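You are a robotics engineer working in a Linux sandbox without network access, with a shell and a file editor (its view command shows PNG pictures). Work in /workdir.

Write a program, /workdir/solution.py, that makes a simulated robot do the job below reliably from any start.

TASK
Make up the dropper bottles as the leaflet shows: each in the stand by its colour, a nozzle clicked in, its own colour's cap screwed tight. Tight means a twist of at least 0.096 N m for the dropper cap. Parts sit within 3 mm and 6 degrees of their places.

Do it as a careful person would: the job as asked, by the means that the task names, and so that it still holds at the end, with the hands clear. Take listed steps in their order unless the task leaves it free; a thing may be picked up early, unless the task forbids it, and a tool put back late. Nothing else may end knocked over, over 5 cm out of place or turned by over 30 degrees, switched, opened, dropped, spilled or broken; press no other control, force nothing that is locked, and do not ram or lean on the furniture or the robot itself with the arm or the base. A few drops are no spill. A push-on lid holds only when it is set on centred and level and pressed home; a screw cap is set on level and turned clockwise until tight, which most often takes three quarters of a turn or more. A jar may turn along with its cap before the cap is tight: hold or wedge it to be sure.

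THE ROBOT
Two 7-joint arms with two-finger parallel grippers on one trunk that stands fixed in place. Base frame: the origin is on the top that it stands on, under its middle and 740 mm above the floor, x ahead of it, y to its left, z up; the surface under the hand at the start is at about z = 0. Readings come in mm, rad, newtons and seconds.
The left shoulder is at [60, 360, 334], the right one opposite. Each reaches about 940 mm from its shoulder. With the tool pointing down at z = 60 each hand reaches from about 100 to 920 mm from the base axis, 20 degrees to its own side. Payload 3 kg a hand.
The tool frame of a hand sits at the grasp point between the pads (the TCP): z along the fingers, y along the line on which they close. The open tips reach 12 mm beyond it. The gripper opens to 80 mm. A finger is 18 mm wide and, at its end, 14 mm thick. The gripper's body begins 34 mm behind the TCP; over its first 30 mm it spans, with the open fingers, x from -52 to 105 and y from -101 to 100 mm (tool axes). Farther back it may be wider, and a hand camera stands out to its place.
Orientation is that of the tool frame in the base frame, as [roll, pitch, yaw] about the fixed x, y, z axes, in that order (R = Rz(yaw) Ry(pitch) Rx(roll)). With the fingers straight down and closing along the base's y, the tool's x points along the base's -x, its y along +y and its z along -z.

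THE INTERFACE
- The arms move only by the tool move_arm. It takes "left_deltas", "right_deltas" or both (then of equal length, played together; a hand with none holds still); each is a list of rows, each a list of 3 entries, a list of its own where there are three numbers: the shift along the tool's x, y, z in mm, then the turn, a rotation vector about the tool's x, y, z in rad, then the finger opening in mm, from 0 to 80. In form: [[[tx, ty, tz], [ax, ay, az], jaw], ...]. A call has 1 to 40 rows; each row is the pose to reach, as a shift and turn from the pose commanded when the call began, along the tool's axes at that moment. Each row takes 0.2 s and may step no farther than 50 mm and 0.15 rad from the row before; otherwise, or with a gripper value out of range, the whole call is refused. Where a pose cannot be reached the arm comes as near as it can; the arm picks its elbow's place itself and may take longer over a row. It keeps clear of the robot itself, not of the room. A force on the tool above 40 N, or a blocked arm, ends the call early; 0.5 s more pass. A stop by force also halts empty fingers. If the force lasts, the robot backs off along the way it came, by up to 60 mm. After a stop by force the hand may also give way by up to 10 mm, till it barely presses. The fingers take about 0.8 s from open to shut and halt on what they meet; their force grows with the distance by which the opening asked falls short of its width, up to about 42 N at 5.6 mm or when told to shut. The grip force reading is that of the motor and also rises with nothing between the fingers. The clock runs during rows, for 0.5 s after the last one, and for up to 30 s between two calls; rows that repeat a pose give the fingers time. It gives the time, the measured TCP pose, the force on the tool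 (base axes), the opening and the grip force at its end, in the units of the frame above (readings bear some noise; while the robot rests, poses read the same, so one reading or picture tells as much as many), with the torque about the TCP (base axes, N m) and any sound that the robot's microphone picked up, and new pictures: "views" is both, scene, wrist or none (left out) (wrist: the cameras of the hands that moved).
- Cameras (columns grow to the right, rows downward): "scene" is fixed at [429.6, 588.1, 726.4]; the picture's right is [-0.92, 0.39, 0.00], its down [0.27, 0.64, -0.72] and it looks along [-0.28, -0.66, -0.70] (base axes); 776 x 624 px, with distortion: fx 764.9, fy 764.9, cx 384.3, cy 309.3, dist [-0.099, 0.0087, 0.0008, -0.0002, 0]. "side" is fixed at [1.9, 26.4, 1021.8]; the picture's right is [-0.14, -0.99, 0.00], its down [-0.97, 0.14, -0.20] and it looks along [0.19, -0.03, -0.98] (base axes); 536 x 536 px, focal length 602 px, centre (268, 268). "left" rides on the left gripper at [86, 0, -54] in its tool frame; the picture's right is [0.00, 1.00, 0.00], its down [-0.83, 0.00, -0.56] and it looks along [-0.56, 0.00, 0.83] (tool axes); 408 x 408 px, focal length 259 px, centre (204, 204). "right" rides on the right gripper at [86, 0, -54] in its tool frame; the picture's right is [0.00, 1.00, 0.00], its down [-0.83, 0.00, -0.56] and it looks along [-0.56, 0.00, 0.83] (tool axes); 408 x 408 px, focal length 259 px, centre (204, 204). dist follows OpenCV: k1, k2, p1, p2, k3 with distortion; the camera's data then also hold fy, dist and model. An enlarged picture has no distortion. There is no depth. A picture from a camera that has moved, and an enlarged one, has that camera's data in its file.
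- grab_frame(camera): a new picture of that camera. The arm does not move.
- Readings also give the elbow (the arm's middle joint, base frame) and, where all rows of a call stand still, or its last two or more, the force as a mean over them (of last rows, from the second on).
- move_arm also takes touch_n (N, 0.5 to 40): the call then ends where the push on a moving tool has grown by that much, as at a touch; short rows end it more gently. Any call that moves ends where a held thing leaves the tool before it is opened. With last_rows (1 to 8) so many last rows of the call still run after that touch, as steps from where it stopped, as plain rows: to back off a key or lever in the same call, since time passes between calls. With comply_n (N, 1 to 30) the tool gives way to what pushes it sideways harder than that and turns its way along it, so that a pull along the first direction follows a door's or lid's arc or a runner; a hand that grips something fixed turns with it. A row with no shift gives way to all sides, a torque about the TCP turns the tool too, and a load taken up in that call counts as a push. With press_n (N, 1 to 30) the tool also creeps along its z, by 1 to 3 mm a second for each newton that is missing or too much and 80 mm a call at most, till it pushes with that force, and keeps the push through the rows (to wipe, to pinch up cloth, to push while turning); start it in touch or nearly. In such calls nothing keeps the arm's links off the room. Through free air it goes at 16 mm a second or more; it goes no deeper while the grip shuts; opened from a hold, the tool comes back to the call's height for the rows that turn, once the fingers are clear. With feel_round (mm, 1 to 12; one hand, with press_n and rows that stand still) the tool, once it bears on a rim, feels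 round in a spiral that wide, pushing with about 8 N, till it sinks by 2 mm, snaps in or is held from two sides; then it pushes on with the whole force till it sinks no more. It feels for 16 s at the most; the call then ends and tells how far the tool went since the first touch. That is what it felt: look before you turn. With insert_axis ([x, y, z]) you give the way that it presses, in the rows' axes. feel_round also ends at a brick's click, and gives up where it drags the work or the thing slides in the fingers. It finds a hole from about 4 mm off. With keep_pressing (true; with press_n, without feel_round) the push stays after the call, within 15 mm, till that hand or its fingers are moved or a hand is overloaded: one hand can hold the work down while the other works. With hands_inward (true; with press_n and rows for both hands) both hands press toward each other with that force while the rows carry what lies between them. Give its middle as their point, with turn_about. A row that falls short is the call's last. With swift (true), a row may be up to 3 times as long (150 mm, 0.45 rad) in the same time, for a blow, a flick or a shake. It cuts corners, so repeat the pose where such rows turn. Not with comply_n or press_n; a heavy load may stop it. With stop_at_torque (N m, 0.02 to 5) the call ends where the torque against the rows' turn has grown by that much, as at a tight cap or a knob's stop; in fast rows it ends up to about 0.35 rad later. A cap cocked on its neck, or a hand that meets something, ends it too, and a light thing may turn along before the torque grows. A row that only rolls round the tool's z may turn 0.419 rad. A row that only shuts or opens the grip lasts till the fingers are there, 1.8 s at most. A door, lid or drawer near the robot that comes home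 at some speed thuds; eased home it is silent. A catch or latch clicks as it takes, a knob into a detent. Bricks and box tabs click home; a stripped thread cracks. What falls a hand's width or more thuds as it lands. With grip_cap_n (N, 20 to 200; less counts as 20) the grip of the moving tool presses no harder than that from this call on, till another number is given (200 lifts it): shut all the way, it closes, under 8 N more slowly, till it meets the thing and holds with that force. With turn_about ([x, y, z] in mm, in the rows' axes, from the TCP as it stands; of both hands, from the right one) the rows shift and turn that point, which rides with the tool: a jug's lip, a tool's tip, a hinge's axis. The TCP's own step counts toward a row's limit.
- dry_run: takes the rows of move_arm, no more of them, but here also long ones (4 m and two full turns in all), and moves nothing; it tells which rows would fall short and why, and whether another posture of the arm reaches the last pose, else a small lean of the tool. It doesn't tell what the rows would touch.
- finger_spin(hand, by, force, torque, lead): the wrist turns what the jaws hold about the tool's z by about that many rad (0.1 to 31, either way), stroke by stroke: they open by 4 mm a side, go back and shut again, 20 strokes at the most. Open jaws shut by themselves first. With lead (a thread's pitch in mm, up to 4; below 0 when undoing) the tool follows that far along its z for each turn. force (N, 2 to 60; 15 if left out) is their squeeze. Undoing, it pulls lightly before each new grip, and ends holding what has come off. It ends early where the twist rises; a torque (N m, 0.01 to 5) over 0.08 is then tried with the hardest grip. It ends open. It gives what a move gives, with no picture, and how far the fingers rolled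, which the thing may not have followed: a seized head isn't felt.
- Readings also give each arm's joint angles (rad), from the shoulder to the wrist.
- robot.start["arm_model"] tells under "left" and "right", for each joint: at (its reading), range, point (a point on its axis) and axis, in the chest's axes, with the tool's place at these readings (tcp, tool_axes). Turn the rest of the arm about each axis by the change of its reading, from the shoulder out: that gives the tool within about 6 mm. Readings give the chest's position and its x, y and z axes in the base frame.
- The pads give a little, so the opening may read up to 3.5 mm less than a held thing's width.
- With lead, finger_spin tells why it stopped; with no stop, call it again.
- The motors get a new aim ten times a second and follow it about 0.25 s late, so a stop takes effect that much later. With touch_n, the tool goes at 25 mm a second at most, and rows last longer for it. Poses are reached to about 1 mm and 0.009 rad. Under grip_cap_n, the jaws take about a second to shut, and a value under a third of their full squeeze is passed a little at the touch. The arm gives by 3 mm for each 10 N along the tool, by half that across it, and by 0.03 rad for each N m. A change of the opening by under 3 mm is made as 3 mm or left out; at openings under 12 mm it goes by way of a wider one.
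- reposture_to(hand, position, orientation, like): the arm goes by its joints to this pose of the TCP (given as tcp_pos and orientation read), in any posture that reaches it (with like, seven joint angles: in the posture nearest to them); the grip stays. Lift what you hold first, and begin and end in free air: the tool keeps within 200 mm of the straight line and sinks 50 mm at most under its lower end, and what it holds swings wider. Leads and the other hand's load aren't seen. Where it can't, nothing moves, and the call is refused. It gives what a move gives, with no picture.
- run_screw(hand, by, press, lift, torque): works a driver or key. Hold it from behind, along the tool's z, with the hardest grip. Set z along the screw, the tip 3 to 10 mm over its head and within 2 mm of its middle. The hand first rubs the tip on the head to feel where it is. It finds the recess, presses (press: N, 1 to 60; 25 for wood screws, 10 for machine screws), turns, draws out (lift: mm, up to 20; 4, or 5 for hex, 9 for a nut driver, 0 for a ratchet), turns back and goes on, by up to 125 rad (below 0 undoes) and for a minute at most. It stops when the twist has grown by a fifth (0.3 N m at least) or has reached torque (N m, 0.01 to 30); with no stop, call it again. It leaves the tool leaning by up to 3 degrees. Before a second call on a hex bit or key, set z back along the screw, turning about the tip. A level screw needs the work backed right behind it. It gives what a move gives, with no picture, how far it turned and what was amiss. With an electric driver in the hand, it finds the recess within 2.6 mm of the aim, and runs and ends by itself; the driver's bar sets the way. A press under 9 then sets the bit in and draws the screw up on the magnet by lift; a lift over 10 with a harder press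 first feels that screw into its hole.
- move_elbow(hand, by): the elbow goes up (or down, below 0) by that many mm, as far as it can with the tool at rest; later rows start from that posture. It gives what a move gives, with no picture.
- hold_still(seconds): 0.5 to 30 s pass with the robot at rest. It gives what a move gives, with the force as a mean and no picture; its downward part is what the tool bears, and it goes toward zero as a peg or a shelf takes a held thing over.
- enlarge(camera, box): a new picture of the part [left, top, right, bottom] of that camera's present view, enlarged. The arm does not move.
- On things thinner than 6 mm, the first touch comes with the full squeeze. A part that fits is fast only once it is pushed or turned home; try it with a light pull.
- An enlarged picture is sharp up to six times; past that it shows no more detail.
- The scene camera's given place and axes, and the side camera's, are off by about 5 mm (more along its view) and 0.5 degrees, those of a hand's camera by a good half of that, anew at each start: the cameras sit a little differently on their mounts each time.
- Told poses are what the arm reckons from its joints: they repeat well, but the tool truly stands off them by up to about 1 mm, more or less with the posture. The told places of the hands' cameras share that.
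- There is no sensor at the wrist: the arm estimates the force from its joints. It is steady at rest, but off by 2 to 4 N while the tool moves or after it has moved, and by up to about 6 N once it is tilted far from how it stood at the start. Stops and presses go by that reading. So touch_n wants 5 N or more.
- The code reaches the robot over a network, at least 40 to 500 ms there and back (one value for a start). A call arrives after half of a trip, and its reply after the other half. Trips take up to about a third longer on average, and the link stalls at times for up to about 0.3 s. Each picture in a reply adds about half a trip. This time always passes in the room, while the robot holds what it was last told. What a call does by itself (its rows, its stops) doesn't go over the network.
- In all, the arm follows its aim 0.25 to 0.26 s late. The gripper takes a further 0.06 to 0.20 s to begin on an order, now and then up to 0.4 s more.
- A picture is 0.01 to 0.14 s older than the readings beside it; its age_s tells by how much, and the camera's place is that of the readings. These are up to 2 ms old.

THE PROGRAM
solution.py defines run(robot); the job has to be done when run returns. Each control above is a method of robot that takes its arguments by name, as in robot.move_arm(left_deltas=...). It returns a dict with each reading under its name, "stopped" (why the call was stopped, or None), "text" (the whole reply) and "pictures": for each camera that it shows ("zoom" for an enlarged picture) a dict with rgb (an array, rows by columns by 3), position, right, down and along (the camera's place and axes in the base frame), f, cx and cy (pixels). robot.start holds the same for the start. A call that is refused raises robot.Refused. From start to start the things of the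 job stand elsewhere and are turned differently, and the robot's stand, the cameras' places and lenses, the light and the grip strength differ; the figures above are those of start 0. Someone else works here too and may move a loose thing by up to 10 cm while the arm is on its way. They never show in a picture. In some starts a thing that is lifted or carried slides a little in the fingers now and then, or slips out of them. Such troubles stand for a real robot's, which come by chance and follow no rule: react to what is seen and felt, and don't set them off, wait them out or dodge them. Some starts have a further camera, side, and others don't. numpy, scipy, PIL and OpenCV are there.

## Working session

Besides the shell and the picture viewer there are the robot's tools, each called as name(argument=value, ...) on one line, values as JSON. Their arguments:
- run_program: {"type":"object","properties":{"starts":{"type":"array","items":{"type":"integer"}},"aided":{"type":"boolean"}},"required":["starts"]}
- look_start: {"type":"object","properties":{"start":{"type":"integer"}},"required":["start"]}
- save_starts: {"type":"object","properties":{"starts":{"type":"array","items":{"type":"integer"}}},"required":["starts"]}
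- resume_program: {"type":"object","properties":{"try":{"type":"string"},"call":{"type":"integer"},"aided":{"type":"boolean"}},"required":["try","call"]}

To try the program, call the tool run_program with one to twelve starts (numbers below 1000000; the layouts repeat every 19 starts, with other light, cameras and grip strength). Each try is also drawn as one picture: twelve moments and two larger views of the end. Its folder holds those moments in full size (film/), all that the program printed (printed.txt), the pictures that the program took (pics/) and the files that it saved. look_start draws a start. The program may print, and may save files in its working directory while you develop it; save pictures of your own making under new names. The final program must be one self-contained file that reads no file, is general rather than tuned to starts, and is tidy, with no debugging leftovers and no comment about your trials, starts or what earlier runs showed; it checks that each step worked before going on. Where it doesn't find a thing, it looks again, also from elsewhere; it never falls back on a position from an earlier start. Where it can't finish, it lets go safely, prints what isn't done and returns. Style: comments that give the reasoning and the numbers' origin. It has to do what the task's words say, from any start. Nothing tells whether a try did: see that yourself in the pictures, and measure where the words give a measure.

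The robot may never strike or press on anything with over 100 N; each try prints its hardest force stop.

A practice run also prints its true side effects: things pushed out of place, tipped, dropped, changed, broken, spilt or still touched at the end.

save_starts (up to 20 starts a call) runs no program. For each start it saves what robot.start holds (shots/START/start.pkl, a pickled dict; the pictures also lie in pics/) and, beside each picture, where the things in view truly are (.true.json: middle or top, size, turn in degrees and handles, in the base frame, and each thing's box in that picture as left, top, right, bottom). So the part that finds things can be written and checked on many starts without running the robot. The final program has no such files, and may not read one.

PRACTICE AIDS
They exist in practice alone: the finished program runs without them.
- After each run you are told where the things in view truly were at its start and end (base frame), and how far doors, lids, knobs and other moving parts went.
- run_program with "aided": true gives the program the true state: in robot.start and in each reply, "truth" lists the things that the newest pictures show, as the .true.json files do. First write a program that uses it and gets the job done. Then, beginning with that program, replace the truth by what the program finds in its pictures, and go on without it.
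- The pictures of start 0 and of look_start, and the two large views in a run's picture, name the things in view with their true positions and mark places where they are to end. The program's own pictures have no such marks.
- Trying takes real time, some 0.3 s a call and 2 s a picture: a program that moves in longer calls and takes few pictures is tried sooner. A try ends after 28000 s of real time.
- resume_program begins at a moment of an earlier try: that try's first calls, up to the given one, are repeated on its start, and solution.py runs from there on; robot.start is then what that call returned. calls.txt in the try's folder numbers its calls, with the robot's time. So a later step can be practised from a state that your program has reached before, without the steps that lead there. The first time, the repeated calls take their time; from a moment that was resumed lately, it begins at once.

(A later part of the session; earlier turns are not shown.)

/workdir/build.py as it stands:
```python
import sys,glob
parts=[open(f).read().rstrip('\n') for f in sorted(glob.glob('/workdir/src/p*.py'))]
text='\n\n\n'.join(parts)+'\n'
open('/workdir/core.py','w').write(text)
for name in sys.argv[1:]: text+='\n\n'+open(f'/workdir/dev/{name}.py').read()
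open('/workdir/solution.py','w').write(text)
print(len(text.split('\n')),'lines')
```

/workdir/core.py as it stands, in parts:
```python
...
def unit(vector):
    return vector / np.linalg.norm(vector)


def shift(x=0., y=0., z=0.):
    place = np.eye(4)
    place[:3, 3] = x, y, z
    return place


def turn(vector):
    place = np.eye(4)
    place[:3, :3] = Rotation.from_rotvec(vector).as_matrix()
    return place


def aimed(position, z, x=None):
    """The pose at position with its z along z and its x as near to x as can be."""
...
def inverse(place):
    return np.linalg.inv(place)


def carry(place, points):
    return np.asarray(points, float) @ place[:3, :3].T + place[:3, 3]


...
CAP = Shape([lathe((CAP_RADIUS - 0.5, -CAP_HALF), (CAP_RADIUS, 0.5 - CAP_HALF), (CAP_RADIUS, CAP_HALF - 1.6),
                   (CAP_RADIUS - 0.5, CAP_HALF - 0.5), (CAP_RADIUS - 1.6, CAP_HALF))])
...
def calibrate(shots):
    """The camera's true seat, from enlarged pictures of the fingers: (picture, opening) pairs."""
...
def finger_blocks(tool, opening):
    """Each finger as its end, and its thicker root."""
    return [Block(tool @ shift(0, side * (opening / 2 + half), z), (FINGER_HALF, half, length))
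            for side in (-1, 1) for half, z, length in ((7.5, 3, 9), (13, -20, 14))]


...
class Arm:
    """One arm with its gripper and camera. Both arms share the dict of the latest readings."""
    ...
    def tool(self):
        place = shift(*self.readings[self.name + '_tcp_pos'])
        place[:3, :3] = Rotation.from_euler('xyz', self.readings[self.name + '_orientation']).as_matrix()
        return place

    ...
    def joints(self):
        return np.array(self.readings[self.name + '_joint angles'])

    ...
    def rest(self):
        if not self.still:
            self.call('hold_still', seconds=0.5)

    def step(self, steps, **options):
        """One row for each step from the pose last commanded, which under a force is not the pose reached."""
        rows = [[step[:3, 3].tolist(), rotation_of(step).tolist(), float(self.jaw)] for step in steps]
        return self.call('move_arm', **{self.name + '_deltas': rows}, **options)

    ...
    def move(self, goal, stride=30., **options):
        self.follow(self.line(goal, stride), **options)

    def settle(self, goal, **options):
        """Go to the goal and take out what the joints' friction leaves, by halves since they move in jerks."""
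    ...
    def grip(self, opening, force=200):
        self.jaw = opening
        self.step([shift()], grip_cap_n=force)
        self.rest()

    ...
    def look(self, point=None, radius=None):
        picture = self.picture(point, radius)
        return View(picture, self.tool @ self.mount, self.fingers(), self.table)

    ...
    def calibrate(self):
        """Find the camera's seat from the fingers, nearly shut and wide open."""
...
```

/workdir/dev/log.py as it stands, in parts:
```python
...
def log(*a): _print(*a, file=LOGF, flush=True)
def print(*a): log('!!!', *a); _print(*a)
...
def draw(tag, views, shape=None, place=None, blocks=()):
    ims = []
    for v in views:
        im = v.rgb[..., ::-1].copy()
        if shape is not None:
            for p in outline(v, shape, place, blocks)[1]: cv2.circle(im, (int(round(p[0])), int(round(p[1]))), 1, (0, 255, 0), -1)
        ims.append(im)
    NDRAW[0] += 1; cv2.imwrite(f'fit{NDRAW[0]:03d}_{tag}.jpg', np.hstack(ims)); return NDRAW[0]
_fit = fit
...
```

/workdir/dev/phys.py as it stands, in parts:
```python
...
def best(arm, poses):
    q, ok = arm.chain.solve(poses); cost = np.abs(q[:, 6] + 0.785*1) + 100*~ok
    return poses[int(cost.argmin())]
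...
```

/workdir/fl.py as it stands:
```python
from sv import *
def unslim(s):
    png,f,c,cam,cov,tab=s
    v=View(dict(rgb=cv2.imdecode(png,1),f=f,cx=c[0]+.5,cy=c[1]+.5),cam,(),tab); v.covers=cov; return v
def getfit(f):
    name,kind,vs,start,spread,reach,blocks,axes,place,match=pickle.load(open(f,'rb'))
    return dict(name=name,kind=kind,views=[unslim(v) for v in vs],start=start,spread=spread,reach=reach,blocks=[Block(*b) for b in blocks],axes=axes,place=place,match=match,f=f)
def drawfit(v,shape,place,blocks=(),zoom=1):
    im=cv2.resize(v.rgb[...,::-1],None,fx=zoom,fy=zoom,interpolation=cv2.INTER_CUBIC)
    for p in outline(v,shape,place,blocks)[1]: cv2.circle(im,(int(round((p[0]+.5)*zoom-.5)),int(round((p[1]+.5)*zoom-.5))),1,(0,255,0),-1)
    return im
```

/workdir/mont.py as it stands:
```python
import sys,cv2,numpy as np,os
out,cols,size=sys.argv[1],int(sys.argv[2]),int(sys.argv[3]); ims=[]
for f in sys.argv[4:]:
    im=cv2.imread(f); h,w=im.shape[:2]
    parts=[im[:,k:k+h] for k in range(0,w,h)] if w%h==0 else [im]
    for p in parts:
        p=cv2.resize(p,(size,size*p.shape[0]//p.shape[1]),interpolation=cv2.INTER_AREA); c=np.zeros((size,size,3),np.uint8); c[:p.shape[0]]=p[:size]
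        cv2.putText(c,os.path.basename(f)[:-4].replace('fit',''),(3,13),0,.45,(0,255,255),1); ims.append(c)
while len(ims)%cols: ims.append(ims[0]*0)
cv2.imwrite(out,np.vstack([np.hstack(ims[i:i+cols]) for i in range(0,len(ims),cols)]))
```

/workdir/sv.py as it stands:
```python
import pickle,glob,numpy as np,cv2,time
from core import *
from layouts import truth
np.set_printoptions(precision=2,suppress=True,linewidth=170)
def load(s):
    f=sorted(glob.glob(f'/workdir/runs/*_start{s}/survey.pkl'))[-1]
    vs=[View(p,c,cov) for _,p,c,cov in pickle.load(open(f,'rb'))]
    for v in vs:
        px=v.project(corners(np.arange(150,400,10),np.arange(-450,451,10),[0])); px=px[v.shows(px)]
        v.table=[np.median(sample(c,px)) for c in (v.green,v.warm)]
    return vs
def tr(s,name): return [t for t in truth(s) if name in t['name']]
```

```bash
cd /workdir && grep -v "^      " runs/020_start1/log.txt | grep -v "measure_\(rest\|held\)" | cut -c1-170 | head -120 | tail -95
```

```text
PUT_IN t=266 real=246 right blue
   measure_seat stand #26 match=0.75 fits=1 d=[-0.23 -0.    0.  ] w=[0. 0. 0.] at=[350.03  29.47   0.  ]
LOWER t=286 real=270 right
   -> -0.9805359795218109
   look_at_seat neck #27 match=1.00 fits=2 d=[-0.52 -0.02  0.08] w=[ 0.  0. -0.] at=[385.54  83.1    3.98]
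TAKE t=295 real=280 nozzle at [ 301.42 -356.35    6.29] axis [-0.52  0.81 -0.26] leans=False left give open=24 cost=0.5
HAND_OVER t=329 real=300 left red
PUT_IN t=362 real=329 right red
   look_at_seat neck #35 match=0.81 fits=1 d=[-1.08 -0.61  0.  ] w=[ 0.  0. -0.] at=[299.52 -12.78   3.9 ]
PRESS t=372 real=340 right
   -> True
   look_at_seat nozzle #36 match=0.78 fits=2 d=[1.01 0.37 0.71] w=[ 0.  0. -0.] at=[300.54 -12.41  82.51]
TAKE t=398 real=373 nozzle at [ 203.47 -148.78    6.42] axis [ 0.31 -0.91 -0.27] leans=False left give open=24 cost=0.6
HAND_OVER t=434 real=394 left yellow
PUT_IN t=474 real=431 right yellow
   look_at_seat neck #44 match=0.81 fits=1 d=[-0.59 -0.75  0.  ] w=[ 0.  0. -0.] at=[342.74  34.72   3.9 ]
PRESS t=481 real=440 right
   -> True
   look_at_seat nozzle #45 match=0.79 fits=2 d=[0.7  0.31 1.14] w=[ 0.  0. -0.] at=[343.45  35.03  82.94]
TAKE t=509 real=474 nozzle at [ 413.65 -216.91    6.21] axis [ 0.04  0.96 -0.27] leans=False right give open=24 cost=3.2
   measure_fixtures holder #46 match=0.88 fits=1 d=[1.19 4.35 0.  ] w=[0.   0.   0.01] at=[ 330.42 -173.09    0.  ]
HAND_OVER t=540 real=492 right blue
PUT_IN t=577 real=524 left blue
   look_at_seat neck #54 match=0.89 fits=1 d=[ 0.   -0.23  0.  ] w=[ 0.  0. -0.] at=[386.06  82.9    3.9 ]
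PRESS t=588 real=535 left
   -> True
   look_at_seat nozzle #55 match=0.64 fits=2 d=[-0.21  0.26  1.72] w=[ 0.  0. -0.] at=[385.85  83.16  83.52]
TAKE t=612 real=565 red cap at [ 411.78 -350.01   12.38] axis [-0.55  0.84  0.  ] leans=False right give open=38 cost=2.3
HAND_OVER t=646 real=585 right red
PUT_IN t=685 real=620 left red
   look_at_seat nozzle #63 match=0.54 fits=1 d=[ 0.96 -0.4   0.  ] w=[ 0.  0. -0.] at=[301.57 -12.57  81.8 ]
LOWER t=701 real=634 left
   -> 5.256823814695764
SCREW t=706 real=638 left red
   look_at_seat cap #64 match=0.85 fits=5 d=[-1.21  0.11  7.09] w=[ 0.  0. -0.] at=[300.36 -12.46  97.59]
   look_at_seat cap #65 match=0.88 fits=5 d=[-1.29  0.07  4.62] w=[ 0.  0. -0.] at=[300.27 -12.51  95.12]
   look_at_seat cap #66 match=0.97 fits=5 d=[-1.24  0.22  2.68] w=[ 0.  0. -0.] at=[300.32 -12.35  93.18]
   look_at_seat cap #67 match=0.94 fits=5 d=[-0.96 -0.11  0.3 ] w=[ 0.  0. -0.] at=[300.61 -12.68  90.8 ]
   look_at_seat cap #68 match=0.40 fits=5 d=[-0.49  0.93  7.22] w=[ 0.  0. -0.] at=[301.08 -11.65  97.72]
   look_at_seat cap #69 match=0.37 fits=5 d=[-0.62  1.08  6.31] w=[ 0.  0. -0.] at=[300.95 -11.5   96.81]
   look_at_seat cap #70 match=0.36 fits=5 d=[-0.75  0.85  0.39] w=[ 0.  0. -0.] at=[300.81 -11.72  90.89]
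   look_at_seat cap #71 match=0.37 fits=2 d=[-0.28  1.32  4.84] w=[ 0.  0. -0.] at=[301.28 -11.25  95.34]
!!! the red cap is not home; looking again
CLEAR t=835 real=792 ()
SURVEY t=838 real=795 ()
   table ('red', 'yellow', 'blue') [352.12  28.39] ['blue cap [ 222. -278.   13.] ', 'red cap [467.  87.  23.] L', 'yellow cap [ 143. -182.   13.] '] missing []
RESUME t=860 real=820 ('red',)
TAKE t=860 real=821 yellow cap at [ 142.6  -182.33   12.6 ] axis [ 0.64 -0.77  0.  ] leans=False left give open=38 cost=2.4
HAND_OVER t=898 real=842 left yellow
PUT_IN t=940 real=893 right yellow
   X right reposture_to the right arm refuses: it found no way there; nothing moved
   look_at_seat nozzle #79 match=0.69 fits=1 d=[-1.11  0.05  0.  ] w=[0. 0. 0.] at=[344.32  34.46  81.8 ]
LOWER t=955 real=909 right
   -> 5.613662057313348
SCREW t=960 real=913 right yellow
   look_at_seat cap #80 match=0.79 fits=5 d=[-0.39  0.21  7.28] w=[0. 0. 0.] at=[343.93  34.67  97.78]
   look_at_seat cap #81 match=0.86 fits=5 d=[-0.47  1.13  6.42] w=[0. 0. 0.] at=[343.85  35.59  96.92]
   look_at_seat cap #82 match=0.88 fits=5 d=[-0.74  1.35  6.58] w=[0. 0. 0.] at=[343.58  35.81  97.08]
   look_at_seat cap #83 match=0.87 fits=5 d=[-0.5   1.28  6.61] w=[0. 0. 0.] at=[343.83  35.74  97.11]
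   look_at_seat cap #84 match=0.88 fits=5 d=[-0.49  1.26  6.56] w=[0. 0. 0.] at=[343.83  35.72  97.06]
   look_at_seat cap #85 match=0.87 fits=5 d=[-0.41  1.26  6.55] w=[0. 0. 0.] at=[343.92  35.72  97.05]
   look_at_seat cap #86 match=0.84 fits=5 d=[-0.37  1.23  6.58] w=[0. 0. 0.] at=[343.95  35.69  97.08]
   look_at_seat cap #87 match=0.85 fits=5 d=[-0.37  1.17  6.57] w=[0. 0. 0.] at=[343.96  35.63  97.07]
   look_at_seat cap #88 match=0.85 fits=5 d=[-0.32  1.13  6.63] w=[0. 0. 0.] at=[344.    35.59  97.13]
   look_at_seat cap #89 match=0.85 fits=5 d=[-0.42  1.27  6.47] w=[0. 0. 0.] at=[343.91  35.73  96.97]
   look_at_seat cap #90 match=0.85 fits=5 d=[-0.38  1.19  6.47] w=[0. 0. 0.] at=[343.95  35.65  96.97]
   look_at_seat cap #91 match=0.85 fits=5 d=[-0.4   1.12  6.52] w=[0. 0. 0.] at=[343.92  35.58  97.02]
   look_at_seat cap #92 match=0.87 fits=5 d=[-0.32  1.1   6.54] w=[0. 0. 0.] at=[344.01  35.56  97.04]
   look_at_seat cap #93 match=0.87 fits=5 d=[-0.32  0.99  6.47] w=[0. 0. 0.] at=[344.    35.45  96.97]
   look_at_seat cap #94 match=0.87 fits=5 d=[-0.13  1.06  6.53] w=[0. 0. 0.] at=[344.19  35.52  97.03]
   look_at_seat cap #95 match=0.84 fits=5 d=[-0.19  1.07  6.46] w=[0. 0. 0.] at=[344.14  35.53  96.96]
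   look_at_seat cap #96 match=0.85 fits=5 d=[-0.16  1.04  6.54] w=[0. 0. 0.] at=[344.16  35.51  97.04]
   look_at_seat cap #97 match=0.83 fits=5 d=[-0.17  1.04  6.51] w=[0. 0. 0.] at=[344.15  35.5   97.01]
   look_at_seat cap #98 match=0.85 fits=5 d=[-0.21  1.1   6.49] w=[0. 0. 0.] at=[344.11  35.56  96.99]
   look_at_seat cap #99 match=0.85 fits=5 d=[-0.22  1.09  6.46] w=[0. 0. 0.] at=[344.11  35.55  96.96]
   look_at_seat cap #100 match=0.85 fits=5 d=[-0.22  1.05  6.51] w=[0. 0. 0.] at=[344.1   35.51  97.01]
   look_at_seat cap #101 match=0.87 fits=5 d=[-0.18  0.97  6.5 ] w=[0. 0. 0.] at=[344.15  35.43  97.  ]
   look_at_seat cap #102 match=0.85 fits=5 d=[-0.4   0.82  6.5 ] w=[0. 0. 0.] at=[343.92  35.28  97.  ]
   look_at_seat cap #103 match=0.87 fits=5 d=[-0.49  0.81  6.54] w=[0. 0. 0.] at=[343.83  35.27  97.04]
!!! the yellow cap does not go down on its thread; looking again
CLEAR t=1285 real=1143 ()
SURVEY t=1294 real=1147 ()
   table ('red', 'yellow', 'blue') [352.36  28.82] ['blue cap [ 222. -278.   13.] ', 'red cap [468.  87.  22.] L'] missing [('cap', 'yellow')]
RESUME t=1317 real=1172 ('yellow',)
   look_at_seat cap #104 match=0.80 fits=5 d=[-1.72  0.54  5.83] w=[0. 0. 0.] at=[343.97  35.4   96.33]
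SCREW t=1334 real=1179 left yellow
   look_at_seat cap #105 match=0.94 fits=5 d=[ 0.04 -0.12  6.3 ] w=[0. 0. 0.] at=[344.    35.28  96.8 ]
   look_at_seat cap #106 match=0.71 fits=5 d=[-0.12 -0.64  4.01] w=[0. 0. 0.] at=[343.85  34.76  94.51]
   look_at_seat cap #107 match=0.83 fits=5 d=[ 0.18 -0.41  1.76] w=[0. 0. 0.] at=[344.15  35.    92.26]
   look_at_seat cap #108 match=0.74 fits=5 d=[ 0.62 -0.6  -0.39] w=[0. 0. 0.] at=[344.59  34.81  90.11]
   look_at_seat cap #109 match=0.80 fits=5 d=[ 0.31 -0.53 -0.56] w=[0. 0. 0.] at=[344.28  34.87  89.94]
   look_at_seat cap #110 match=0.76 fits=5 d=[ 0.28 -0.56 -0.62] w=[0. 0. 0.] at=[344.25  34.84  89.88]
   look_at_seat cap #111 match=0.69 fits=2 d=[ 0.56  0.02 -0.55] w=[0. 0. 0.] at=[344.52  35.42  89.95]
TAKE t=1430 real=1274 blue cap at [ 221.63 -278.24   13.02] axis [-0.82  0.57 -0.  ] leans=False left give open=38 cost=3.9
HAND_OVER t=1459 real=1288 left blue
```

```bash
cd /workdir && python -c "
import pickle,numpy as np
R=pickle.load(open('runs/020_start6/readings.pkl','rb'))
for n in ('left','right'):
    m=R['arm_model'][n]; print(n,m['range'],m['at'],np.round(m['axis'],2).tolist(),m['tool_axes'])
print(np.round(m['point']).tolist(),m['tcp'])
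"; awk '/#67 /,/#69 /' runs/020_start1/log.txt | cut -c1-250| sed 's/; the commanded pose.*//'; python mont.py v/m.png 6 300 runs/020_start1/fit06[6-9]*.jpg runs/020_start1/fit07[01]*.jpg runs/020_start1/fit10[6-9]*.jpg runs/020_start1/fit11[01]*.jpg; ls runs/020_start1/pics | tail -3; ls runs/020_start1/film
```

```text
left [[-2.86234, 2.86234], [-1.72788, 1.72788], [-2.86234, 2.86234], [0.10472, 3.03687], [-2.86234, 2.86234], [-0.57596, 3.12414], [-3.64774, 2.07694]] [0.25813, 0.12985, 0.07522, 2.00695, -0.01134, 1.00636, 0.33912] [[0.0, 0.0, -1.0], [0.26, 0.97, 0.0], [-0.13, 0.03, -0.99], [0.33, 0.95, -0.01], [-0.8, 0.28, 0.54], [0.33, 0.94, -0.0], [0.0, -0.0, 1.0]] [[-1.0, -0.0004, 0.0012], [-0.0004, 1.0, 0.0003], [-0.0012, 0.0003, -1.0]]
right [[-2.86234, 2.86234], [-1.72788, 1.72788], [-2.86234, 2.86234], [0.10472, 3.03687], [-2.86234, 2.86234], [-0.57596, 3.12414], [-3.64774, 2.07694]] [0.07487, 0.0014, 0.03072, 2.11132, 0.00122, 1.02887, 0.10664] [[0.0, 0.0, 1.0], [-0.07, 1.0, 0.0], [0.0, 0.0, 1.0], [-0.11, 0.99, 0.0], [0.85, 0.09, -0.52], [-0.1, 0.99, 0.0], [-0.0, 0.0, -1.0]] [[-1.0, 0.0018, 0.0002], [0.0018, 1.0, 0.0011], [-0.0001, 0.0011, -1.0]]
[[60.0, -360.0, 0.0], [60.0, -360.0, 0.0], [60.0, -360.0, 316.0], [142.0, -351.0, 316.0], [512.0, -312.0, 188.0], [512.0, -312.0, 188.0], [599.0, -303.0, 82.0]] [599.4, -302.7, -18.5]
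   look_at_seat cap #67 match=0.94 fits=5 d=[-0.96 -0.11  0.3 ] w=[ 0.  0. -0.] at=[300.61 -12.68  90.8 ]
      775.3 l move_arm 1 {'touch_n': 10.0} p=[301.3, -12.7, 104.6] F=[-1.2, 1.3, 0.3] Mz=-0.03 w=39.6  
      778.0 l move_arm 1 {'grip_cap_n': 28} p=[301.3, -12.6, 104.5] F=[-1.3, 1.1, 0.4] Mz=-0.04 w=25.8  
      786.9 l move_arm 40 {'stop_at_torque': 0.3, 'press_n': 16} p=[301.4, -14.1, 104.0] F=[-2.9, 1.1, -0.3] Mz=0.05 w=25.8  ['stopped in row 25 (left hand): the torque grew by the amount asked
      787.9 l move_arm 1 {'grip_cap_n': 200} p=[301.3, -14.1, 104.0] F=[-2.3, 0.3, -0.6] Mz=0.06 w=39.6  
      790.6 l move_arm 5  p=[301.7, -15.0, 104.8] F=[-1.1, -0.6, 2.0] Mz=0.16 w=39.6  
   look_at_seat cap #68 match=0.40 fits=5 d=[-0.49  0.93  7.22] w=[ 0.  0. -0.] at=[301.08 -11.65  97.72]
      792.6 l move_arm 1 {'touch_n': 10.0} p=[301.6, -11.7, 110.1] F=[-1.3, -0.5, -1.2] Mz=0.03 w=39.8  
      794.6 l move_arm 1  p=[301.6, -12.0, 110.7] F=[-0.9, -0.6, -1.7] Mz=0.02 w=39.6  
      796.4 l move_arm 1  p=[301.7, -12.0, 110.8] F=[-1.0, -0.6, -1.4] Mz=0.02 w=39.6  
      798.3 l move_arm 1  p=[301.6, -13.0, 111.4] F=[-1.2, -0.2, -1.4] Mz=0.07 w=39.6  
      800.9 l move_arm 1 {'grip_cap_n': 28} p=[301.6, -13.0, 111.3] F=[-1.3, 0.3, -0.7] Mz=0.04 w=26.0  
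      811.3 l move_arm 40 {'stop_at_torque': 0.3, 'press_n': 16} p=[301.0, -14.0, 103.7] F=[-2.0, 0.2, 1.8] Mz=0.12 w=25.8  ['stopped in row 34 (left hand): the torque grew by the amount asked
      812.3 l move_arm 1 {'grip_cap_n': 200} p=[299.8, -14.1, 103.9] F=[-6.1, -0.3, 1.6] Mz=0.37 w=39.3  
      815.2 l move_arm 6  p=[301.2, -14.4, 104.7] F=[-0.1, 0.5, 2.3] Mz=0.1 w=39.8  
   look_at_seat cap #69 match=0.37 fits=5 d=[-0.62  1.08  6.31] w=[ 0.  0. -0.] at=[300.95 -11.5   96.81]
979_zoom.png
994_zoom.json
994_zoom.png
00_0s.png
01_57s.png
02_105s.png
03_186s.png
04_289s.png
05_439s.png
06_641s.png
07_788s.png
08_971s.png
09_1257s.png
10_1552s.png
11_1820s.png
```

View /workdir/v/m.png

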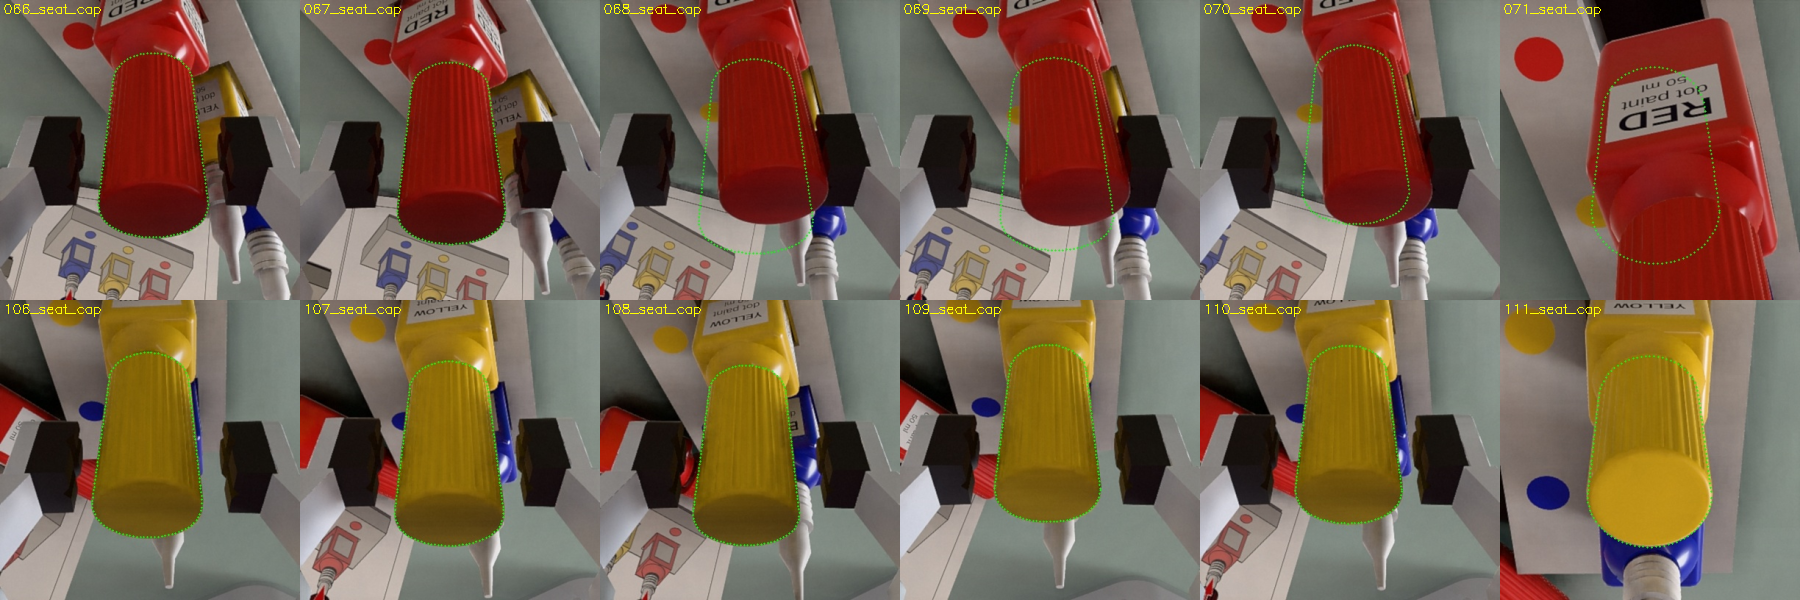

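```bash
cd /workdir && cat dev/cap1.py dev/res.py; ls runs | tr '\n' ' '; for r in 013 014 015 016; do ls -d runs/${r}*; done; grep -h "turn\|CAP\|spin" runs/01[3-6]*/log.txt 2>/dev/null | cut -c1-220 | tail -70
```

```text
def run(robot):
    L, Rt = setup(robot, 1); L.jaw = 0; L.mount = shift(0.99, .13, -2.84) @ MOUNT
    T0 = L.tool
    def raw(d, w=(0, 0, 0), n=1, **kw):
        r = L.call('move_arm', left_deltas=[[[x*(k+1)/n for x in d], [x*(k+1)/n for x in w], L.jaw] for k in range(n)], **kw); L.rest(); return r
    def show(tag, cmd):
        s = inverse(T0) @ L.tool; log('   ', tag, 'cmd', np.array(cmd), 'got', s[:3, 3], rotation_of(s)*1000)
    c = np.zeros(3)
    for d in [(0,0,0),(0,0,0),(0,0,-.3),(0,0,-.3),(0,0,-.3),(0,0,-.5),(0,0,.5),(0,0,.5),(0,0,0),(.3,0,0),(.3,0,0),(.3,0,0),(-.5,0,0),(-.5,0,0),(0,0,0),(0,0,-20),(0,0,0),(0,0,20),(0,0,0),(0,.5,0),(0,-.5,0)]:
        c += d; raw(d); show('', c)
    raw(list(-c))
    r = L.call('move_arm', left_deltas=[[[0,0,0],[0,0,0],0]]*20, press_n=8, feel_round=3); L.rest(); show('feel', c)
    draw('a', [L.look(carry(L.tool, (0, 0, 30)), 30)])
    for k in range(14):
        L.call('move_arm', left_deltas=[[[0,0,0],[0,0,.1*(j+1)],0] for j in range(3)], press_n=6); show('turn', c)
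    draw('b', [L.look(carry(L.tool, (0, 0, 30)), 30)])
def setup(robot, start, mounts=None):
    R = pickle.load(open(f'/workdir/shots/{start}/start.pkl', 'rb')); R['whole'] = R['pictures']; R.update(robot.start)
    L, Rt = Arm(robot, 'left', R), Arm(robot, 'right', R)
    return L, Rt
002_start0 003_start1 004_start1 005_start0 005_start15 006_start10 006_start16 006_start3 006_start4 006_start8 007_start1 008_start1 009_start1 010_start1 011_start1 012_start1 013_start1 014_start1 015_start10 016_start0 016_start1 016_start10 016_start11 016_start2 016_start3 016_start4 016_start5 016_start6 016_start7 016_start8 016_start9 017_start1 017_start6 018_start1 018_start6 019_start1 020_start1 020_start6 runs/013_start1
runs/014_start1
runs/015_start10
runs/016_start0
runs/016_start1
runs/016_start10
runs/016_start11
runs/016_start2
runs/016_start3
runs/016_start4
runs/016_start5
runs/016_start6
runs/016_start7
runs/016_start8
runs/016_start9
CAP [297.76 -11.82  92.  ] [-0.01 -0.05  1.  ] 0.2937062937062937 40.0 [-1.3  1.1 -0.5] 5
CAP [296.82 -11.75  91.95] [ 0.02 -0.02  1.  ] 0.2222222222222222 39.8 [-4.8 -0.2  1.1] 6
turn 1.34:0.14:93.8 1.17:0.23:91.9 0.98:0.13:90.5 0.79:0.03:89.1 0.62:0.10:87.2 0.44:0.12:85.2 0.24:0.16:84.1 0.08:0.06:82.9 -0.10:0.06:81.3 -0.29:0.16:79.7 -0.45:0.18:78.2 -0.63:0.14:77.5 -0.81:0.14:78.5 -0.99:0.21:78.9
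CAP [299.43 -13.77  91.62] [-0.01 -0.06  1.  ] 0.31313131313131315 40.2 [-1.6 -0.6  0.2] 7
CAP [297.39 -10.64  90.  ] [-0.01  0.02  1.  ] 0.37735849056603776 40.2 [-0.1 -0.3  1. ] 8
CAP [298.28 -11.35  93.37] [-0.    0.01  1.  ] 0.8913043478260869 39.8 [-1.1 -0.6  0. ] 1
CAP [297.49 -11.22  93.2 ] [-0. -0.  1.] 0.8633093525179856 39.8 [-1.5  0.  -0.5] 2
CAP [298.2  -11.59  91.74] [0.01 0.   1.  ] 0.8357142857142857 40.0 [-0.9 -0.3  0.2] 3
CAP [297.65 -11.07  91.74] [-0.   -0.01  1.  ] 0.8581560283687943 40.0 [-0.3  0.9  1.1] 4
turn 1.60 Mz 0.09 [297.6 -11.8 101.8] [-1.5  2.9 17.6] 25.3 
turn 1.54 Mz 0.08 [297.7 -12.3 101.9] [-1.6  3.9 19.2] 25.3 
turn 1.49 Mz 0.04 [297.7 -12.2 101.9] [-1.9  3.9 18.5] 25.3 
turn 1.43 Mz 0.13 [297.6 -12.2 101.9] [-1.6  3.1 16. ] 25.3 
turn 1.38 Mz 0.08 [297.6 -12.3 101.9] [-1.8  2.1 15.1] 25.3 
turn 1.32 Mz -0.01 [297.6 -12.4 101.8] [-1.8  4.1 18.9] 25.3 
turn 1.27 Mz 0.07 [297.5 -12.6 101.8] [-1.9  3.3 18.9] 25.3 
turn 1.21 Mz 0.11 [297.6 -12.6 101.8] [-2.2  3.3 18. ] 25.3 
turn 1.15 Mz 0.06 [297.6 -12.6 101.7] [-1.8  2.6 17.1] 25.3 
turn 1.09 Mz 0.04 [297.6 -12.7 101.7] [-2.2  2.7 16.8] 25.3 
turn 1.03 Mz 0.03 [297.7 -12.5 101.6] [-2.6  2.6 18.5] 25.3 
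turn 0.96 Mz 0.07 [297.9 -12.2 101.6] [-3.9  2.1 18.8] 25.3 
turn 0.91 Mz 0.17 [297.9 -12.8 101.6] [-2.1  2.3 17.7] 25.3 
turn 0.86 Mz 0.06 [297.8 -12.5 101.5] [-2.4  0.4 15.4] 25.3 
turn 0.80 Mz 0.01 [298.  -12.5 101.5] [-3.8  0.  17.9] 25.3 
turn 0.74 Mz 0.10 [297.9 -12.6 101.5] [-4.2  1.  19.3] 25.3 
turn 0.68 Mz 0.10 [297.8 -12.6 101.4] [-3.7  0.5 18.1] 25.3 
turn 0.62 Mz 0.13 [298.2 -12.6 101.4] [-3.7  0.4 17.7] 25.3 
turn 0.56 Mz 0.13 [298.2 -12.7 101.4] [-3.6  1.  17.5] 25.3 
turn 0.52 Mz 0.06 [298.  -13.3 101.4] [-3.3  2.1 18.1] 25.3 
turn 0.46 Mz 0.07 [297.9 -12.9 101.3] [-4.4  0.9 17.8] 25.3 
turn 0.39 Mz 0.03 [298.  -12.6 101.3] [-3.8  0.3 18. ] 25.3 
turn 0.34 Mz 0.06 [298.1 -12.8 101.3] [-1.   1.3 17.4] 25.3 
turn 0.28 Mz 0.10 [298.3 -12.7 101.2] [-2.6  0.3 16.7] 25.3 
turn 0.24 Mz 0.07 [297.9 -13.1 101.2] [-2.4  2.6 19.3] 25.3 
turn 0.18 Mz 0.00 [297.6 -12.7 101.1] [-1.7  1.2 15.3] 25.3 
turn 0.11 Mz 0.11 [298.3 -12.8 101.1] [-4.1  1.6 19.4] 25.3 
turn 0.05 Mz 0.16 [298.3 -12.4 100.9] [-3.7  1.7 16.6] 25.3 
turn 0.00 Mz 0.17 [298.2 -12.7 100.9] [-3.8  2.5 19.9] 25.3 
turn -0.06 Mz 0.17 [298.5 -12.5 100.9] [-3.6  2.  17.4] 25.3 
turn -0.11 Mz 0.11 [298.3 -12.6 100.9] [-4.1  3.3 18.3] 25.3 
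turn -0.17 Mz 0.16 [298.1 -12.6 100.8] [-4.1  2.9 19. ] 25.3 
turn -0.23 Mz 0.23 [298.3 -12.5 100.8] [-3.8  4.  18.4] 25.3 
turn -0.28 Mz 0.30 [297.8 -12.1 100.7] [-4.5  3.5 16.7] 25.3 
turn -0.33 Mz 0.32 [297.7 -12.2 100.8] [-4.7  3.3 17.1] 25.3 
turn -0.38 Mz 0.56 [297.7 -12.1 100.5] [-4.9  4.3 19.4] 25.3 
turn -0.43 Mz 0.69 [297.8 -11.7 100.3] [-4.5  4.5 17.1] 25.5 
turn -0.48 Mz 0.75 [297.9 -11.2 100.3] [-4.2  6.4 18.6] 25.8 
turn -0.54 Mz 0.51 [298.1 -11.   99.9] [-4.1  6.5 17.9] 26.0 
turn -0.61 Mz 0.54 [298.2 -10.6  99.5] [-2.8  4.8 14.4] 26.0 
turn -0.67 Mz 0.43 [298.1 -11.   99.1] [-3.6  6.  17.3] 26.0 
turn -0.72 Mz 0.43 [298.4 -11.1  98.8] [-2.8  6.  17.4] 25.8 
turn -0.78 Mz 0.38 [298.5 -11.3  98.4] [-2.3  5.9 16.9] 25.5 
turn -0.83 Mz 0.34 [298.3 -11.5  98. ] [-2.6  5.9 15.9] 25.3 
turn -0.87 Mz 0.66 [298.4 -11.6  97.7] [-2.7  6.6 16.9] 25.3 
turn -0.93 Mz 0.61 [298.6 -11.5  97.3] [-2.5  5.9 16.3] 25.5 
turn -0.98 Mz 0.58 [298.7 -11.5  96.6] [-1.   6.1 17.1] 25.8 
turn -1.03 Mz 0.64 [298.5 -11.4  96.3] [ 0.   4.9 16.4] 26.0 
turn -1.09 Mz 0.45 [298.6 -11.6  96.1] [-2.6  4.9 17.1] 26.0 
turn -1.15 Mz 0.53 [298.6 -11.7  95.7] [-2.   5.9 18. ] 26.0 
turn -1.20 Mz 0.45 [298.6 -11.6  95.3] [-1.9  3.6 16.6] 25.8 
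turn -1.24 Mz 0.37 [298.6 -11.6  95. ] [ 1.3  5.  15.9] 25.5 
turn -1.30 Mz 0.38 [298.5 -11.5  94.6] [-0.7  5.4 16. ] 25.1 
turn -1.35 Mz 0.65 [298.5 -11.5  94.3] [-2.   2.9 16.5] 25.3 
turn -1.40 Mz 0.61 [298.6 -11.6  93.6] [-0.2  2.3 17.8] 25.5 
turn -1.45 Mz 0.63 [298.7 -11.6  93.2] [-1.9  1.5 16.2] 26.0 
turn -1.51 Mz 0.51 [298.4 -11.8  93.1] [-2.6  1.8 16.8] 26.0 
turn -1.56 Mz 0.46 [298.2 -11.8  92.8] [-3.1  2.5 17.5] 26.0 
turn -1.61 Mz 0.48 [298.4 -11.9  92.2] [-2.7  2.4 17.7] 26.0 
turn -1.66 Mz 0.49 [298.6 -11.8  91.9] [-2.2  2.1 17.1] 25.8 
CAP [297.9  -12.3   90.78] [-0.  0.  1.] 0.9154929577464789 39.8 [-1.   0.5 -0.1] 5
```

```bash
cd /workdir && python -c "
from fl import *
a=getfit('runs/020_start1/fit068.pkl')['views'][0].rgb; b=getfit('runs/020_start1/fit067.pkl')['views'][0].rgb
g=lambda im:(255*(im[...,::-1]/255.)**.45).astype(np.uint8)
cv2.imwrite('v/m.png',np.hstack([cv2.resize(g(x[120:330]),None,fx=2.2,fy=2.2,interpolation=cv2.INTER_CUBIC) for x in (b,a)]))"; grep -n " 77[0-9]\.. s\| 78[0-9]\.. s" runs/020_start1/calls.txt
```

```text
659:659 770.0 s hold_still
660:660 773.3 s move_arm
661:661 774.4 s hold_still
662:662 774.5 s enlarge
663:663 775.3 s move_arm
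664:664 776.4 s hold_still
665:665 778.0 s move_arm
666:666 779.1 s hold_still
667:667 786.9 s move_arm
668:668 787.9 s move_arm
669:669 789.0 s hold_still
```

View /workdir/v/m.png

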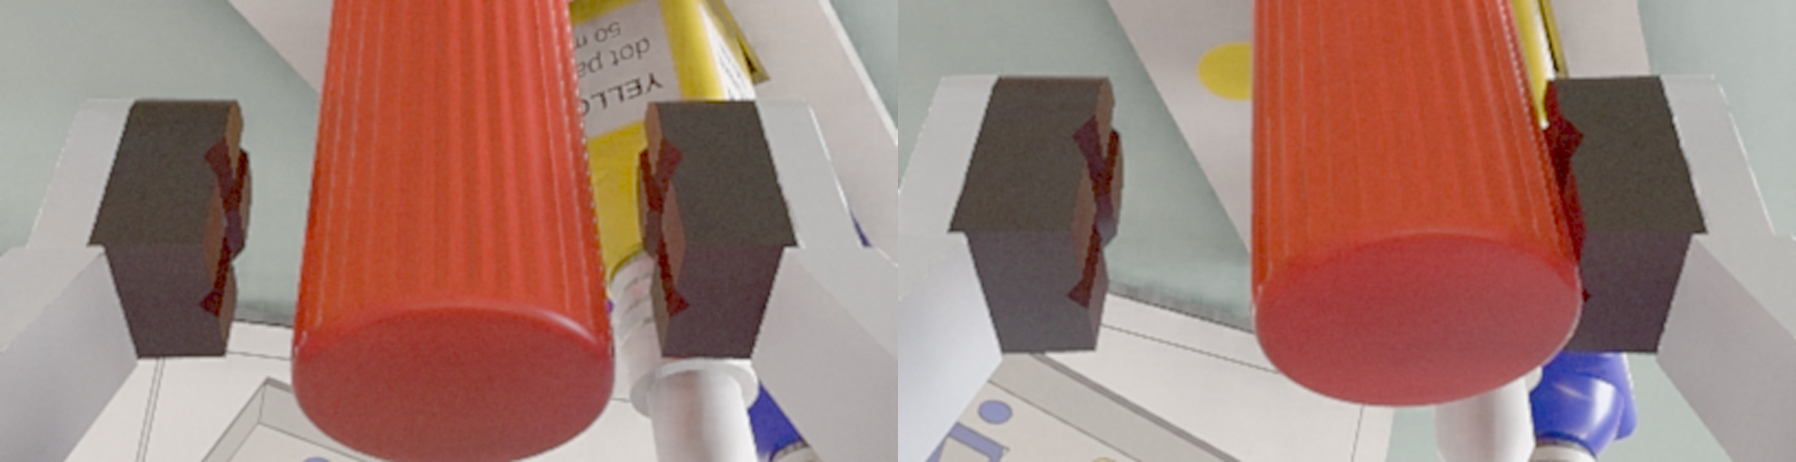

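```bash
cd /workdir && cat > dev/stick.py <<'EOF'
def begin(robot, folder, fitno, hand):
    R = pickle.load(open(f'/workdir/runs/{folder}/readings.pkl', 'rb')); R['whole'] = pickle.load(open('/workdir/shots/%s/start.pkl' % folder.split('start')[1], 'rb'))['pictures']
    R.update(robot.start); A = Arm(robot, hand, R); A.jaw = 40; A.rest()
    f = pickle.load(open(f'/workdir/runs/{folder}/fit{fitno:03d}.pkl', 'rb')); A.table = f[2][0][5]
    return A, f
class Rig:
    def __init__(s, robot):
        s.A, f = begin(robot, '020_start1', 67, 'left'); A = s.A
        s.home = A.tool; A.move(shift(z=60) @ A.tool); A.calibrate(); A.grip(40); A.settle(s.home)
        s.C = f[8].copy(); s.roll0 = A.tool[:3, 0].copy()
    def cap(s):
        A = s.A; v = A.look(s.C[:3, 3], 36); best = []
        for dy in (0, 5, -5):
            top = s.C[:3, 3] + Z*10 + dy*A.tool[:3, 1]; foot = np.r_[s.C[:2, 3], 4]; ax = unit(top - foot)
            best.append(_fit([v], CAP, aimed(foot + ax*(s.C[2, 3] - 4), ax), (3, 3, 2, .03, .03, 0), 3, finger_blocks(A.tool, A.opening)))
        P, m = max(best, key=lambda x: x[1]); off = carry(inverse(A.tool), carry(P, (0, 0, 13)))
        stuck = abs(off[1]) > (A.opening - 26)/2 - 3
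        n = draw('c', [v], CAP, P)
        if not stuck: s.C = shift(*P[:3, 3])
        return stuck, off, P, m, n
    def centre(s, h=13.5):
        s.A.move(aimed(s.C[:3, 3] + Z*h, -Z, s.roll0), 20); s.A.settle(aimed(s.C[:3, 3] + Z*h, -Z, s.roll0))
    def loosen(s, by=.9):
        A = s.A; A.grip(0, 20); A.step([turn(-Z*a) for a in np.arange(.1, by + .01, .1)], press_n=12); A.grip(40)
    def recover(s):
        A = s.A
        def a(): A.grip(60); A.grip(40)
        def b():
            st, off, *_ = s.cap(); T = A.tool; y = -np.sign(off[1])*6.5
            A.move(T @ shift(0, y), 4); A.move(T @ shift(14, y), 4); A.move(T @ shift(14, 0), 4); A.move(T, 4)
        def c(): A.grip(0, 20); A.step([turn(-Z*a) for a in np.arange(.05, .31, .05)], press_n=12); A.grip(40)
        def d(): A.grip(80); A.grip(40)
        for name, f in (('slide', b), ('counter', c), ('open60', a), ('open80', d)):
            f(); st, off, P, m, n = s.cap(); log('RECOVER', name, 'stuck' if st else 'free', off, P[:3, 3], f'{m:.2f} #{n}')
            if not st: return True
        return False
    def trial(s, tag, tighten, h=13.5):
        A = s.A; s.centre(h); q0 = A.joints[6]; note = tighten(); q1 = A.joints[6]; w = A.opening; A.grip(40)
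        st, off, P, m, n = s.cap(); log('TRIAL', tag, 'STUCK' if st else 'ok', f'turn={q0 - q1:.2f} w={w} z={P[2, 3]:.2f} m={m:.2f} #{n}', off, note)
        if st and not s.recover(): return False
        s.loosen(); st, *_ = s.cap()
        if st:
            log('TRIAL stuck on loosening')
            if not s.recover(): return False
        return True
    def rows(s, grip, stop, row=.06, press=16, total=1.9):
        def f():
            s.A.grip(0, grip); r = s.A.step([turn(Z*a) for a in np.arange(row, total, row)[:40]], stop_at_torque=stop, press_n=press)
            return (r['stopped'] or 'no stop')[:22], r['left_moment'][2]
        return f
def run(robot):
    s = Rig(robot)
    for tag, f, n in (('g28/.3', s.rows(28, .3), 8), ('g20/.3', s.rows(20, .3), 8), ('g28/.18', s.rows(28, .18, .04), 8)):
        for _ in range(n):
            if not s.trial(tag, f): return
EOF
python build.py log stick
```

```text
1966 lines
```

resume_program(try="020_start1", call=664)

```text
start 1: the program ran to its end; ended at 1001 s after 188 calls; force stops 0; side effects: none; picture: runs/021_start1/film.png
truly, at the start (base frame, mm): bottle stand middle [350.0, 29.0, 13.0], turned 48.0 degrees; paint bottle middle [245.0, 188.0, 39.0], turned -118.0 degrees; paint bottle middle [421.0, 212.0, 39.0], turned 36.0 degrees; paint bottle middle [121.0, 53.0, 39.0], turned 84.0 degrees; dropper nozzle middle [203.0, -149.0, 6.0], turned -25.0 degrees; dropper cap middle [411.0, -350.0, 13.0], turned -57.0 degrees; dropper nozzle middle [296.0, -118.0, 6.0], turned -177.0 degrees; dropper cap middle [141.0, -183.0, 13.0], turned 129.0 degrees; dropper nozzle middle [413.0, -217.0, 6.0], turned 133.0 degrees; dropper cap middle [222.0, -266.0, 13.0], turned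 -81.0 degrees; dropper leaflet middle [587.0, -85.0, 133.0], turned -85.0 degrees; box lid middle [595.0, 460.0, 147.0], turned -90.0 degrees; paint pot middle [630.0, -470.0, 44.0], turned -93.0 degrees; nozzle holder middle [330.0, -175.0, 8.0], turned -90.0 degrees; paint pot middle [580.0, -560.0, 44.0], turned -66.0 degrees; storage box middle [595.0, 460.0, 76.0], turned -90.0 degrees
truly, at the end (base frame, mm): bottle stand middle [343.0, 31.0, 13.0], turned 44.0 degrees; paint bottle middle [290.0, -7.0, 43.0], turned -46.0 degrees; paint bottle middle [337.0, 39.0, 43.0], turned 44.0 degrees; paint bottle middle [382.0, 83.0, 43.0], turned 134.0 degrees; dropper nozzle middle [337.0, 39.0, 92.0], turned 164.0 degrees; dropper cap middle [290.0, -7.0, 91.0], turned -132.0 degrees; dropper nozzle middle [290.0, -7.0, 92.0], turned -178.0 degrees; dropper cap middle [141.0, -183.0, 13.0], turned 129.0 degrees; dropper nozzle middle [382.0, 83.0, 92.0], turned -61.0 degrees; dropper cap middle [222.0, -278.0, 13.0], turned 55.0 degrees; nozzle holder middle [330.0, -175.0, 8.0], turned -90.0 degrees; dropper leaflet middle [587.0, -85.0, 133.0], turned -85.0 degrees
```

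```bash
cd /workdir && grep  "TRIAL\|RECOV" runs/021_start1/log.txt | cut -c1-200; tail -40 runs/021_start1/log.txt | grep -v "TRIAL\|RECOV"| cut -c1-170 | tail -28
```

```text
TRIAL g28/.3 STUCK turn=1.42 w=25.8 z=91.71 m=0.96 #1 [ 0.78 -6.53 -0.67] ('stopped in row 26 (lef', 0.16)
RECOVER slide free [ 8.91  0.23 -2.01] [297.39  -4.88  93.25] 0.62 #3
TRIAL g28/.3 STUCK turn=0.23 w=25.8 z=91.59 m=0.90 #5 [ 0.91  6.58 -0.53] ('stopped in row 7 (left', 0.01)
RECOVER slide free [1.66 0.21 0.15] [294.45 -10.47  90.13] 0.96 #7
TRIAL g28/.3 ok turn=0.69 w=25.3 z=90.43 m=0.94 #9 [0.98 0.92 0.17] ('stopped in row 13 (lef', 0.16)
TRIAL g28/.3 ok turn=1.07 w=25.8 z=90.39 m=0.89 #11 [0.97 0.4  0.21] ('stopped in row 20 (lef', 0.01)
TRIAL g28/.3 ok turn=0.44 w=26.0 z=90.29 m=0.94 #13 [1.07 0.76 0.31] ('stopped in row 9 (left', 0.11)
TRIAL g28/.3 ok turn=0.86 w=26.0 z=90.66 m=0.94 #15 [0.16 0.49 0.24] ('stopped in row 16 (lef', 0.09)
TRIAL g28/.3 ok turn=1.15 w=26.0 z=90.26 m=0.97 #17 [2.05 0.16 0.43] ('stopped in row 22 (lef', 0.09)
TRIAL stuck on loosening
RECOVER slide stuck [ 0.42  6.58 -0.19] [291.42  -4.96  91.1 ] 0.92 #20
RECOVER counter stuck [ 0.6   6.59 -0.35] [290.    -5.58  91.7 ] 0.93 #21
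RECOVER open60 stuck [1.79 4.74 0.54] [289.12  -7.04  90.68] 0.92 #22
RECOVER open80 stuck [1.92 4.68 0.39] [289.05  -7.09  90.73] 0.92 #23
      940.8 l move_arm 31 {'stop_at_torque': 0.3, 'press_n': 16} p=[294.9, -11.7, 103.9] F=[-1.2, 3.0, 3.0] Mz=0.09 w=26.0  ['stopped in row 16 (left hand): the torque gr
      941.8 l move_arm 1 {'grip_cap_n': 200} p=[294.8, -11.7, 103.8] F=[-0.6, 2.2, 0.2] Mz=0.09 w=40.0  
      944.8 l move_arm 1 {'grip_cap_n': 20} p=[294.9, -11.6, 103.8] F=[-0.6, 2.3, 0.5] Mz=0.11 w=26.0  
      948.3 l move_arm 9 {'press_n': 12} p=[295.3, -12.2, 103.9] F=[-1.0, 4.0, 13.2] Mz=-0.01 w=26.0  
      950.1 l move_arm 1 {'grip_cap_n': 200} p=[295.2, -12.1, 103.9] F=[-0.7, -0.3, 0.3] Mz=0.01 w=40.0  
      952.1 l move_arm 1  p=[294.7, -11.9, 99.4] F=[-0.8, 0.0, 1.1] Mz=0.14 w=40.0  
      952.9 l move_arm 1  p=[294.5, -11.1, 104.7] F=[-0.7, -0.5, -0.8] Mz=0.05 w=40.0  
      954.7 l move_arm 1  p=[294.6, -10.9, 104.5] F=[-0.7, -0.7, -0.7] Mz=0.08 w=40.0  
      956.5 l move_arm 1  p=[295.2, -12.5, 104.6] F=[-0.6, -0.2, -0.9] Mz=0.12 w=40.0  
      958.4 l move_arm 1  p=[295.8, -11.5, 104.7] F=[-0.3, -0.3, -1.0] Mz=0.1 w=40.0  
      960.2 l move_arm 1  p=[294.7, -11.6, 104.5] F=[0.0, -0.4, -0.5] Mz=0.1 w=40.0  
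      961.6 l move_arm 1 {'grip_cap_n': 28} p=[294.8, -11.6, 104.4] F=[-0.1, -0.6, -0.4] Mz=0.1 w=26.0  
      968.4 l move_arm 31 {'stop_at_torque': 0.3, 'press_n': 16} p=[295.8, -12.1, 103.8] F=[0.2, 0.2, 0.4] Mz=0.09 w=26.0  ['stopped in row 22 (left hand): the torque gre
      969.4 l move_arm 1 {'grip_cap_n': 200} p=[294.7, -12.5, 103.8] F=[-1.5, -1.4, -0.7] Mz=0.26 w=39.8  
      972.4 l move_arm 1 {'grip_cap_n': 20} p=[295.5, -12.0, 103.6] F=[0.0, 0.6, -0.5] Mz=-0.01 w=25.8  
      975.9 l move_arm 9 {'press_n': 12} p=[296.5, -11.5, 104.2] F=[-2.9, 7.0, 13.8] Mz=0.08 w=25.8  
      977.8 l move_arm 1 {'grip_cap_n': 200} p=[296.4, -11.6, 104.4] F=[-3.0, 0.5, -0.2] Mz=0.13 w=39.6  
      980.1 l move_arm 2  p=[296.3, -18.2, 104.0] F=[-2.0, 4.4, 11.0] Mz=0.11 w=40.0  
      981.5 l move_arm 4  p=[286.5, -17.9, 105.1] F=[9.0, 3.3, 11.9] Mz=-0.03 w=40.0  
      982.4 l move_arm 2  p=[283.1, -13.5, 105.1] F=[11.6, -1.7, 10.6] Mz=-0.01 w=39.6  
      983.8 l move_arm 4  p=[290.5, -10.5, 103.6] F=[-5.1, 0.5, 16.0] Mz=0.06 w=39.8  
      986.8 l move_arm 1 {'grip_cap_n': 20} p=[293.1, -10.7, 104.0] F=[0.9, 2.4, 14.2] Mz=0.04 w=26.0  
      989.6 l move_arm 6 {'press_n': 12} p=[292.2, -11.0, 104.4] F=[1.9, 2.4, 11.5] Mz=0.05 w=26.0  
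      991.0 l move_arm 1 {'grip_cap_n': 200} p=[292.3, -11.0, 104.2] F=[-0.6, 0.5, -1.4] Mz=0.07 w=39.8  
      993.4 l move_arm 1 {'grip_cap_n': 200} p=[292.4, -10.9, 104.2] F=[-0.9, 0.5, -0.8] Mz=0.1 w=59.8  
      995.5 l move_arm 1 {'grip_cap_n': 200} p=[292.3, -11.0, 104.1] F=[-0.9, 0.4, -0.8] Mz=0.14 w=39.8  
      997.8 l move_arm 1 {'grip_cap_n': 200} p=[292.3, -11.0, 104.1] F=[-0.9, 0.4, -0.9] Mz=0.11 w=79.8  
      1000.1 l move_arm 1 {'grip_cap_n': 200} p=[292.3, -11.0, 104.0] F=[-0.9, 0.4, -0.8] Mz=0.11 w=39.8  
```

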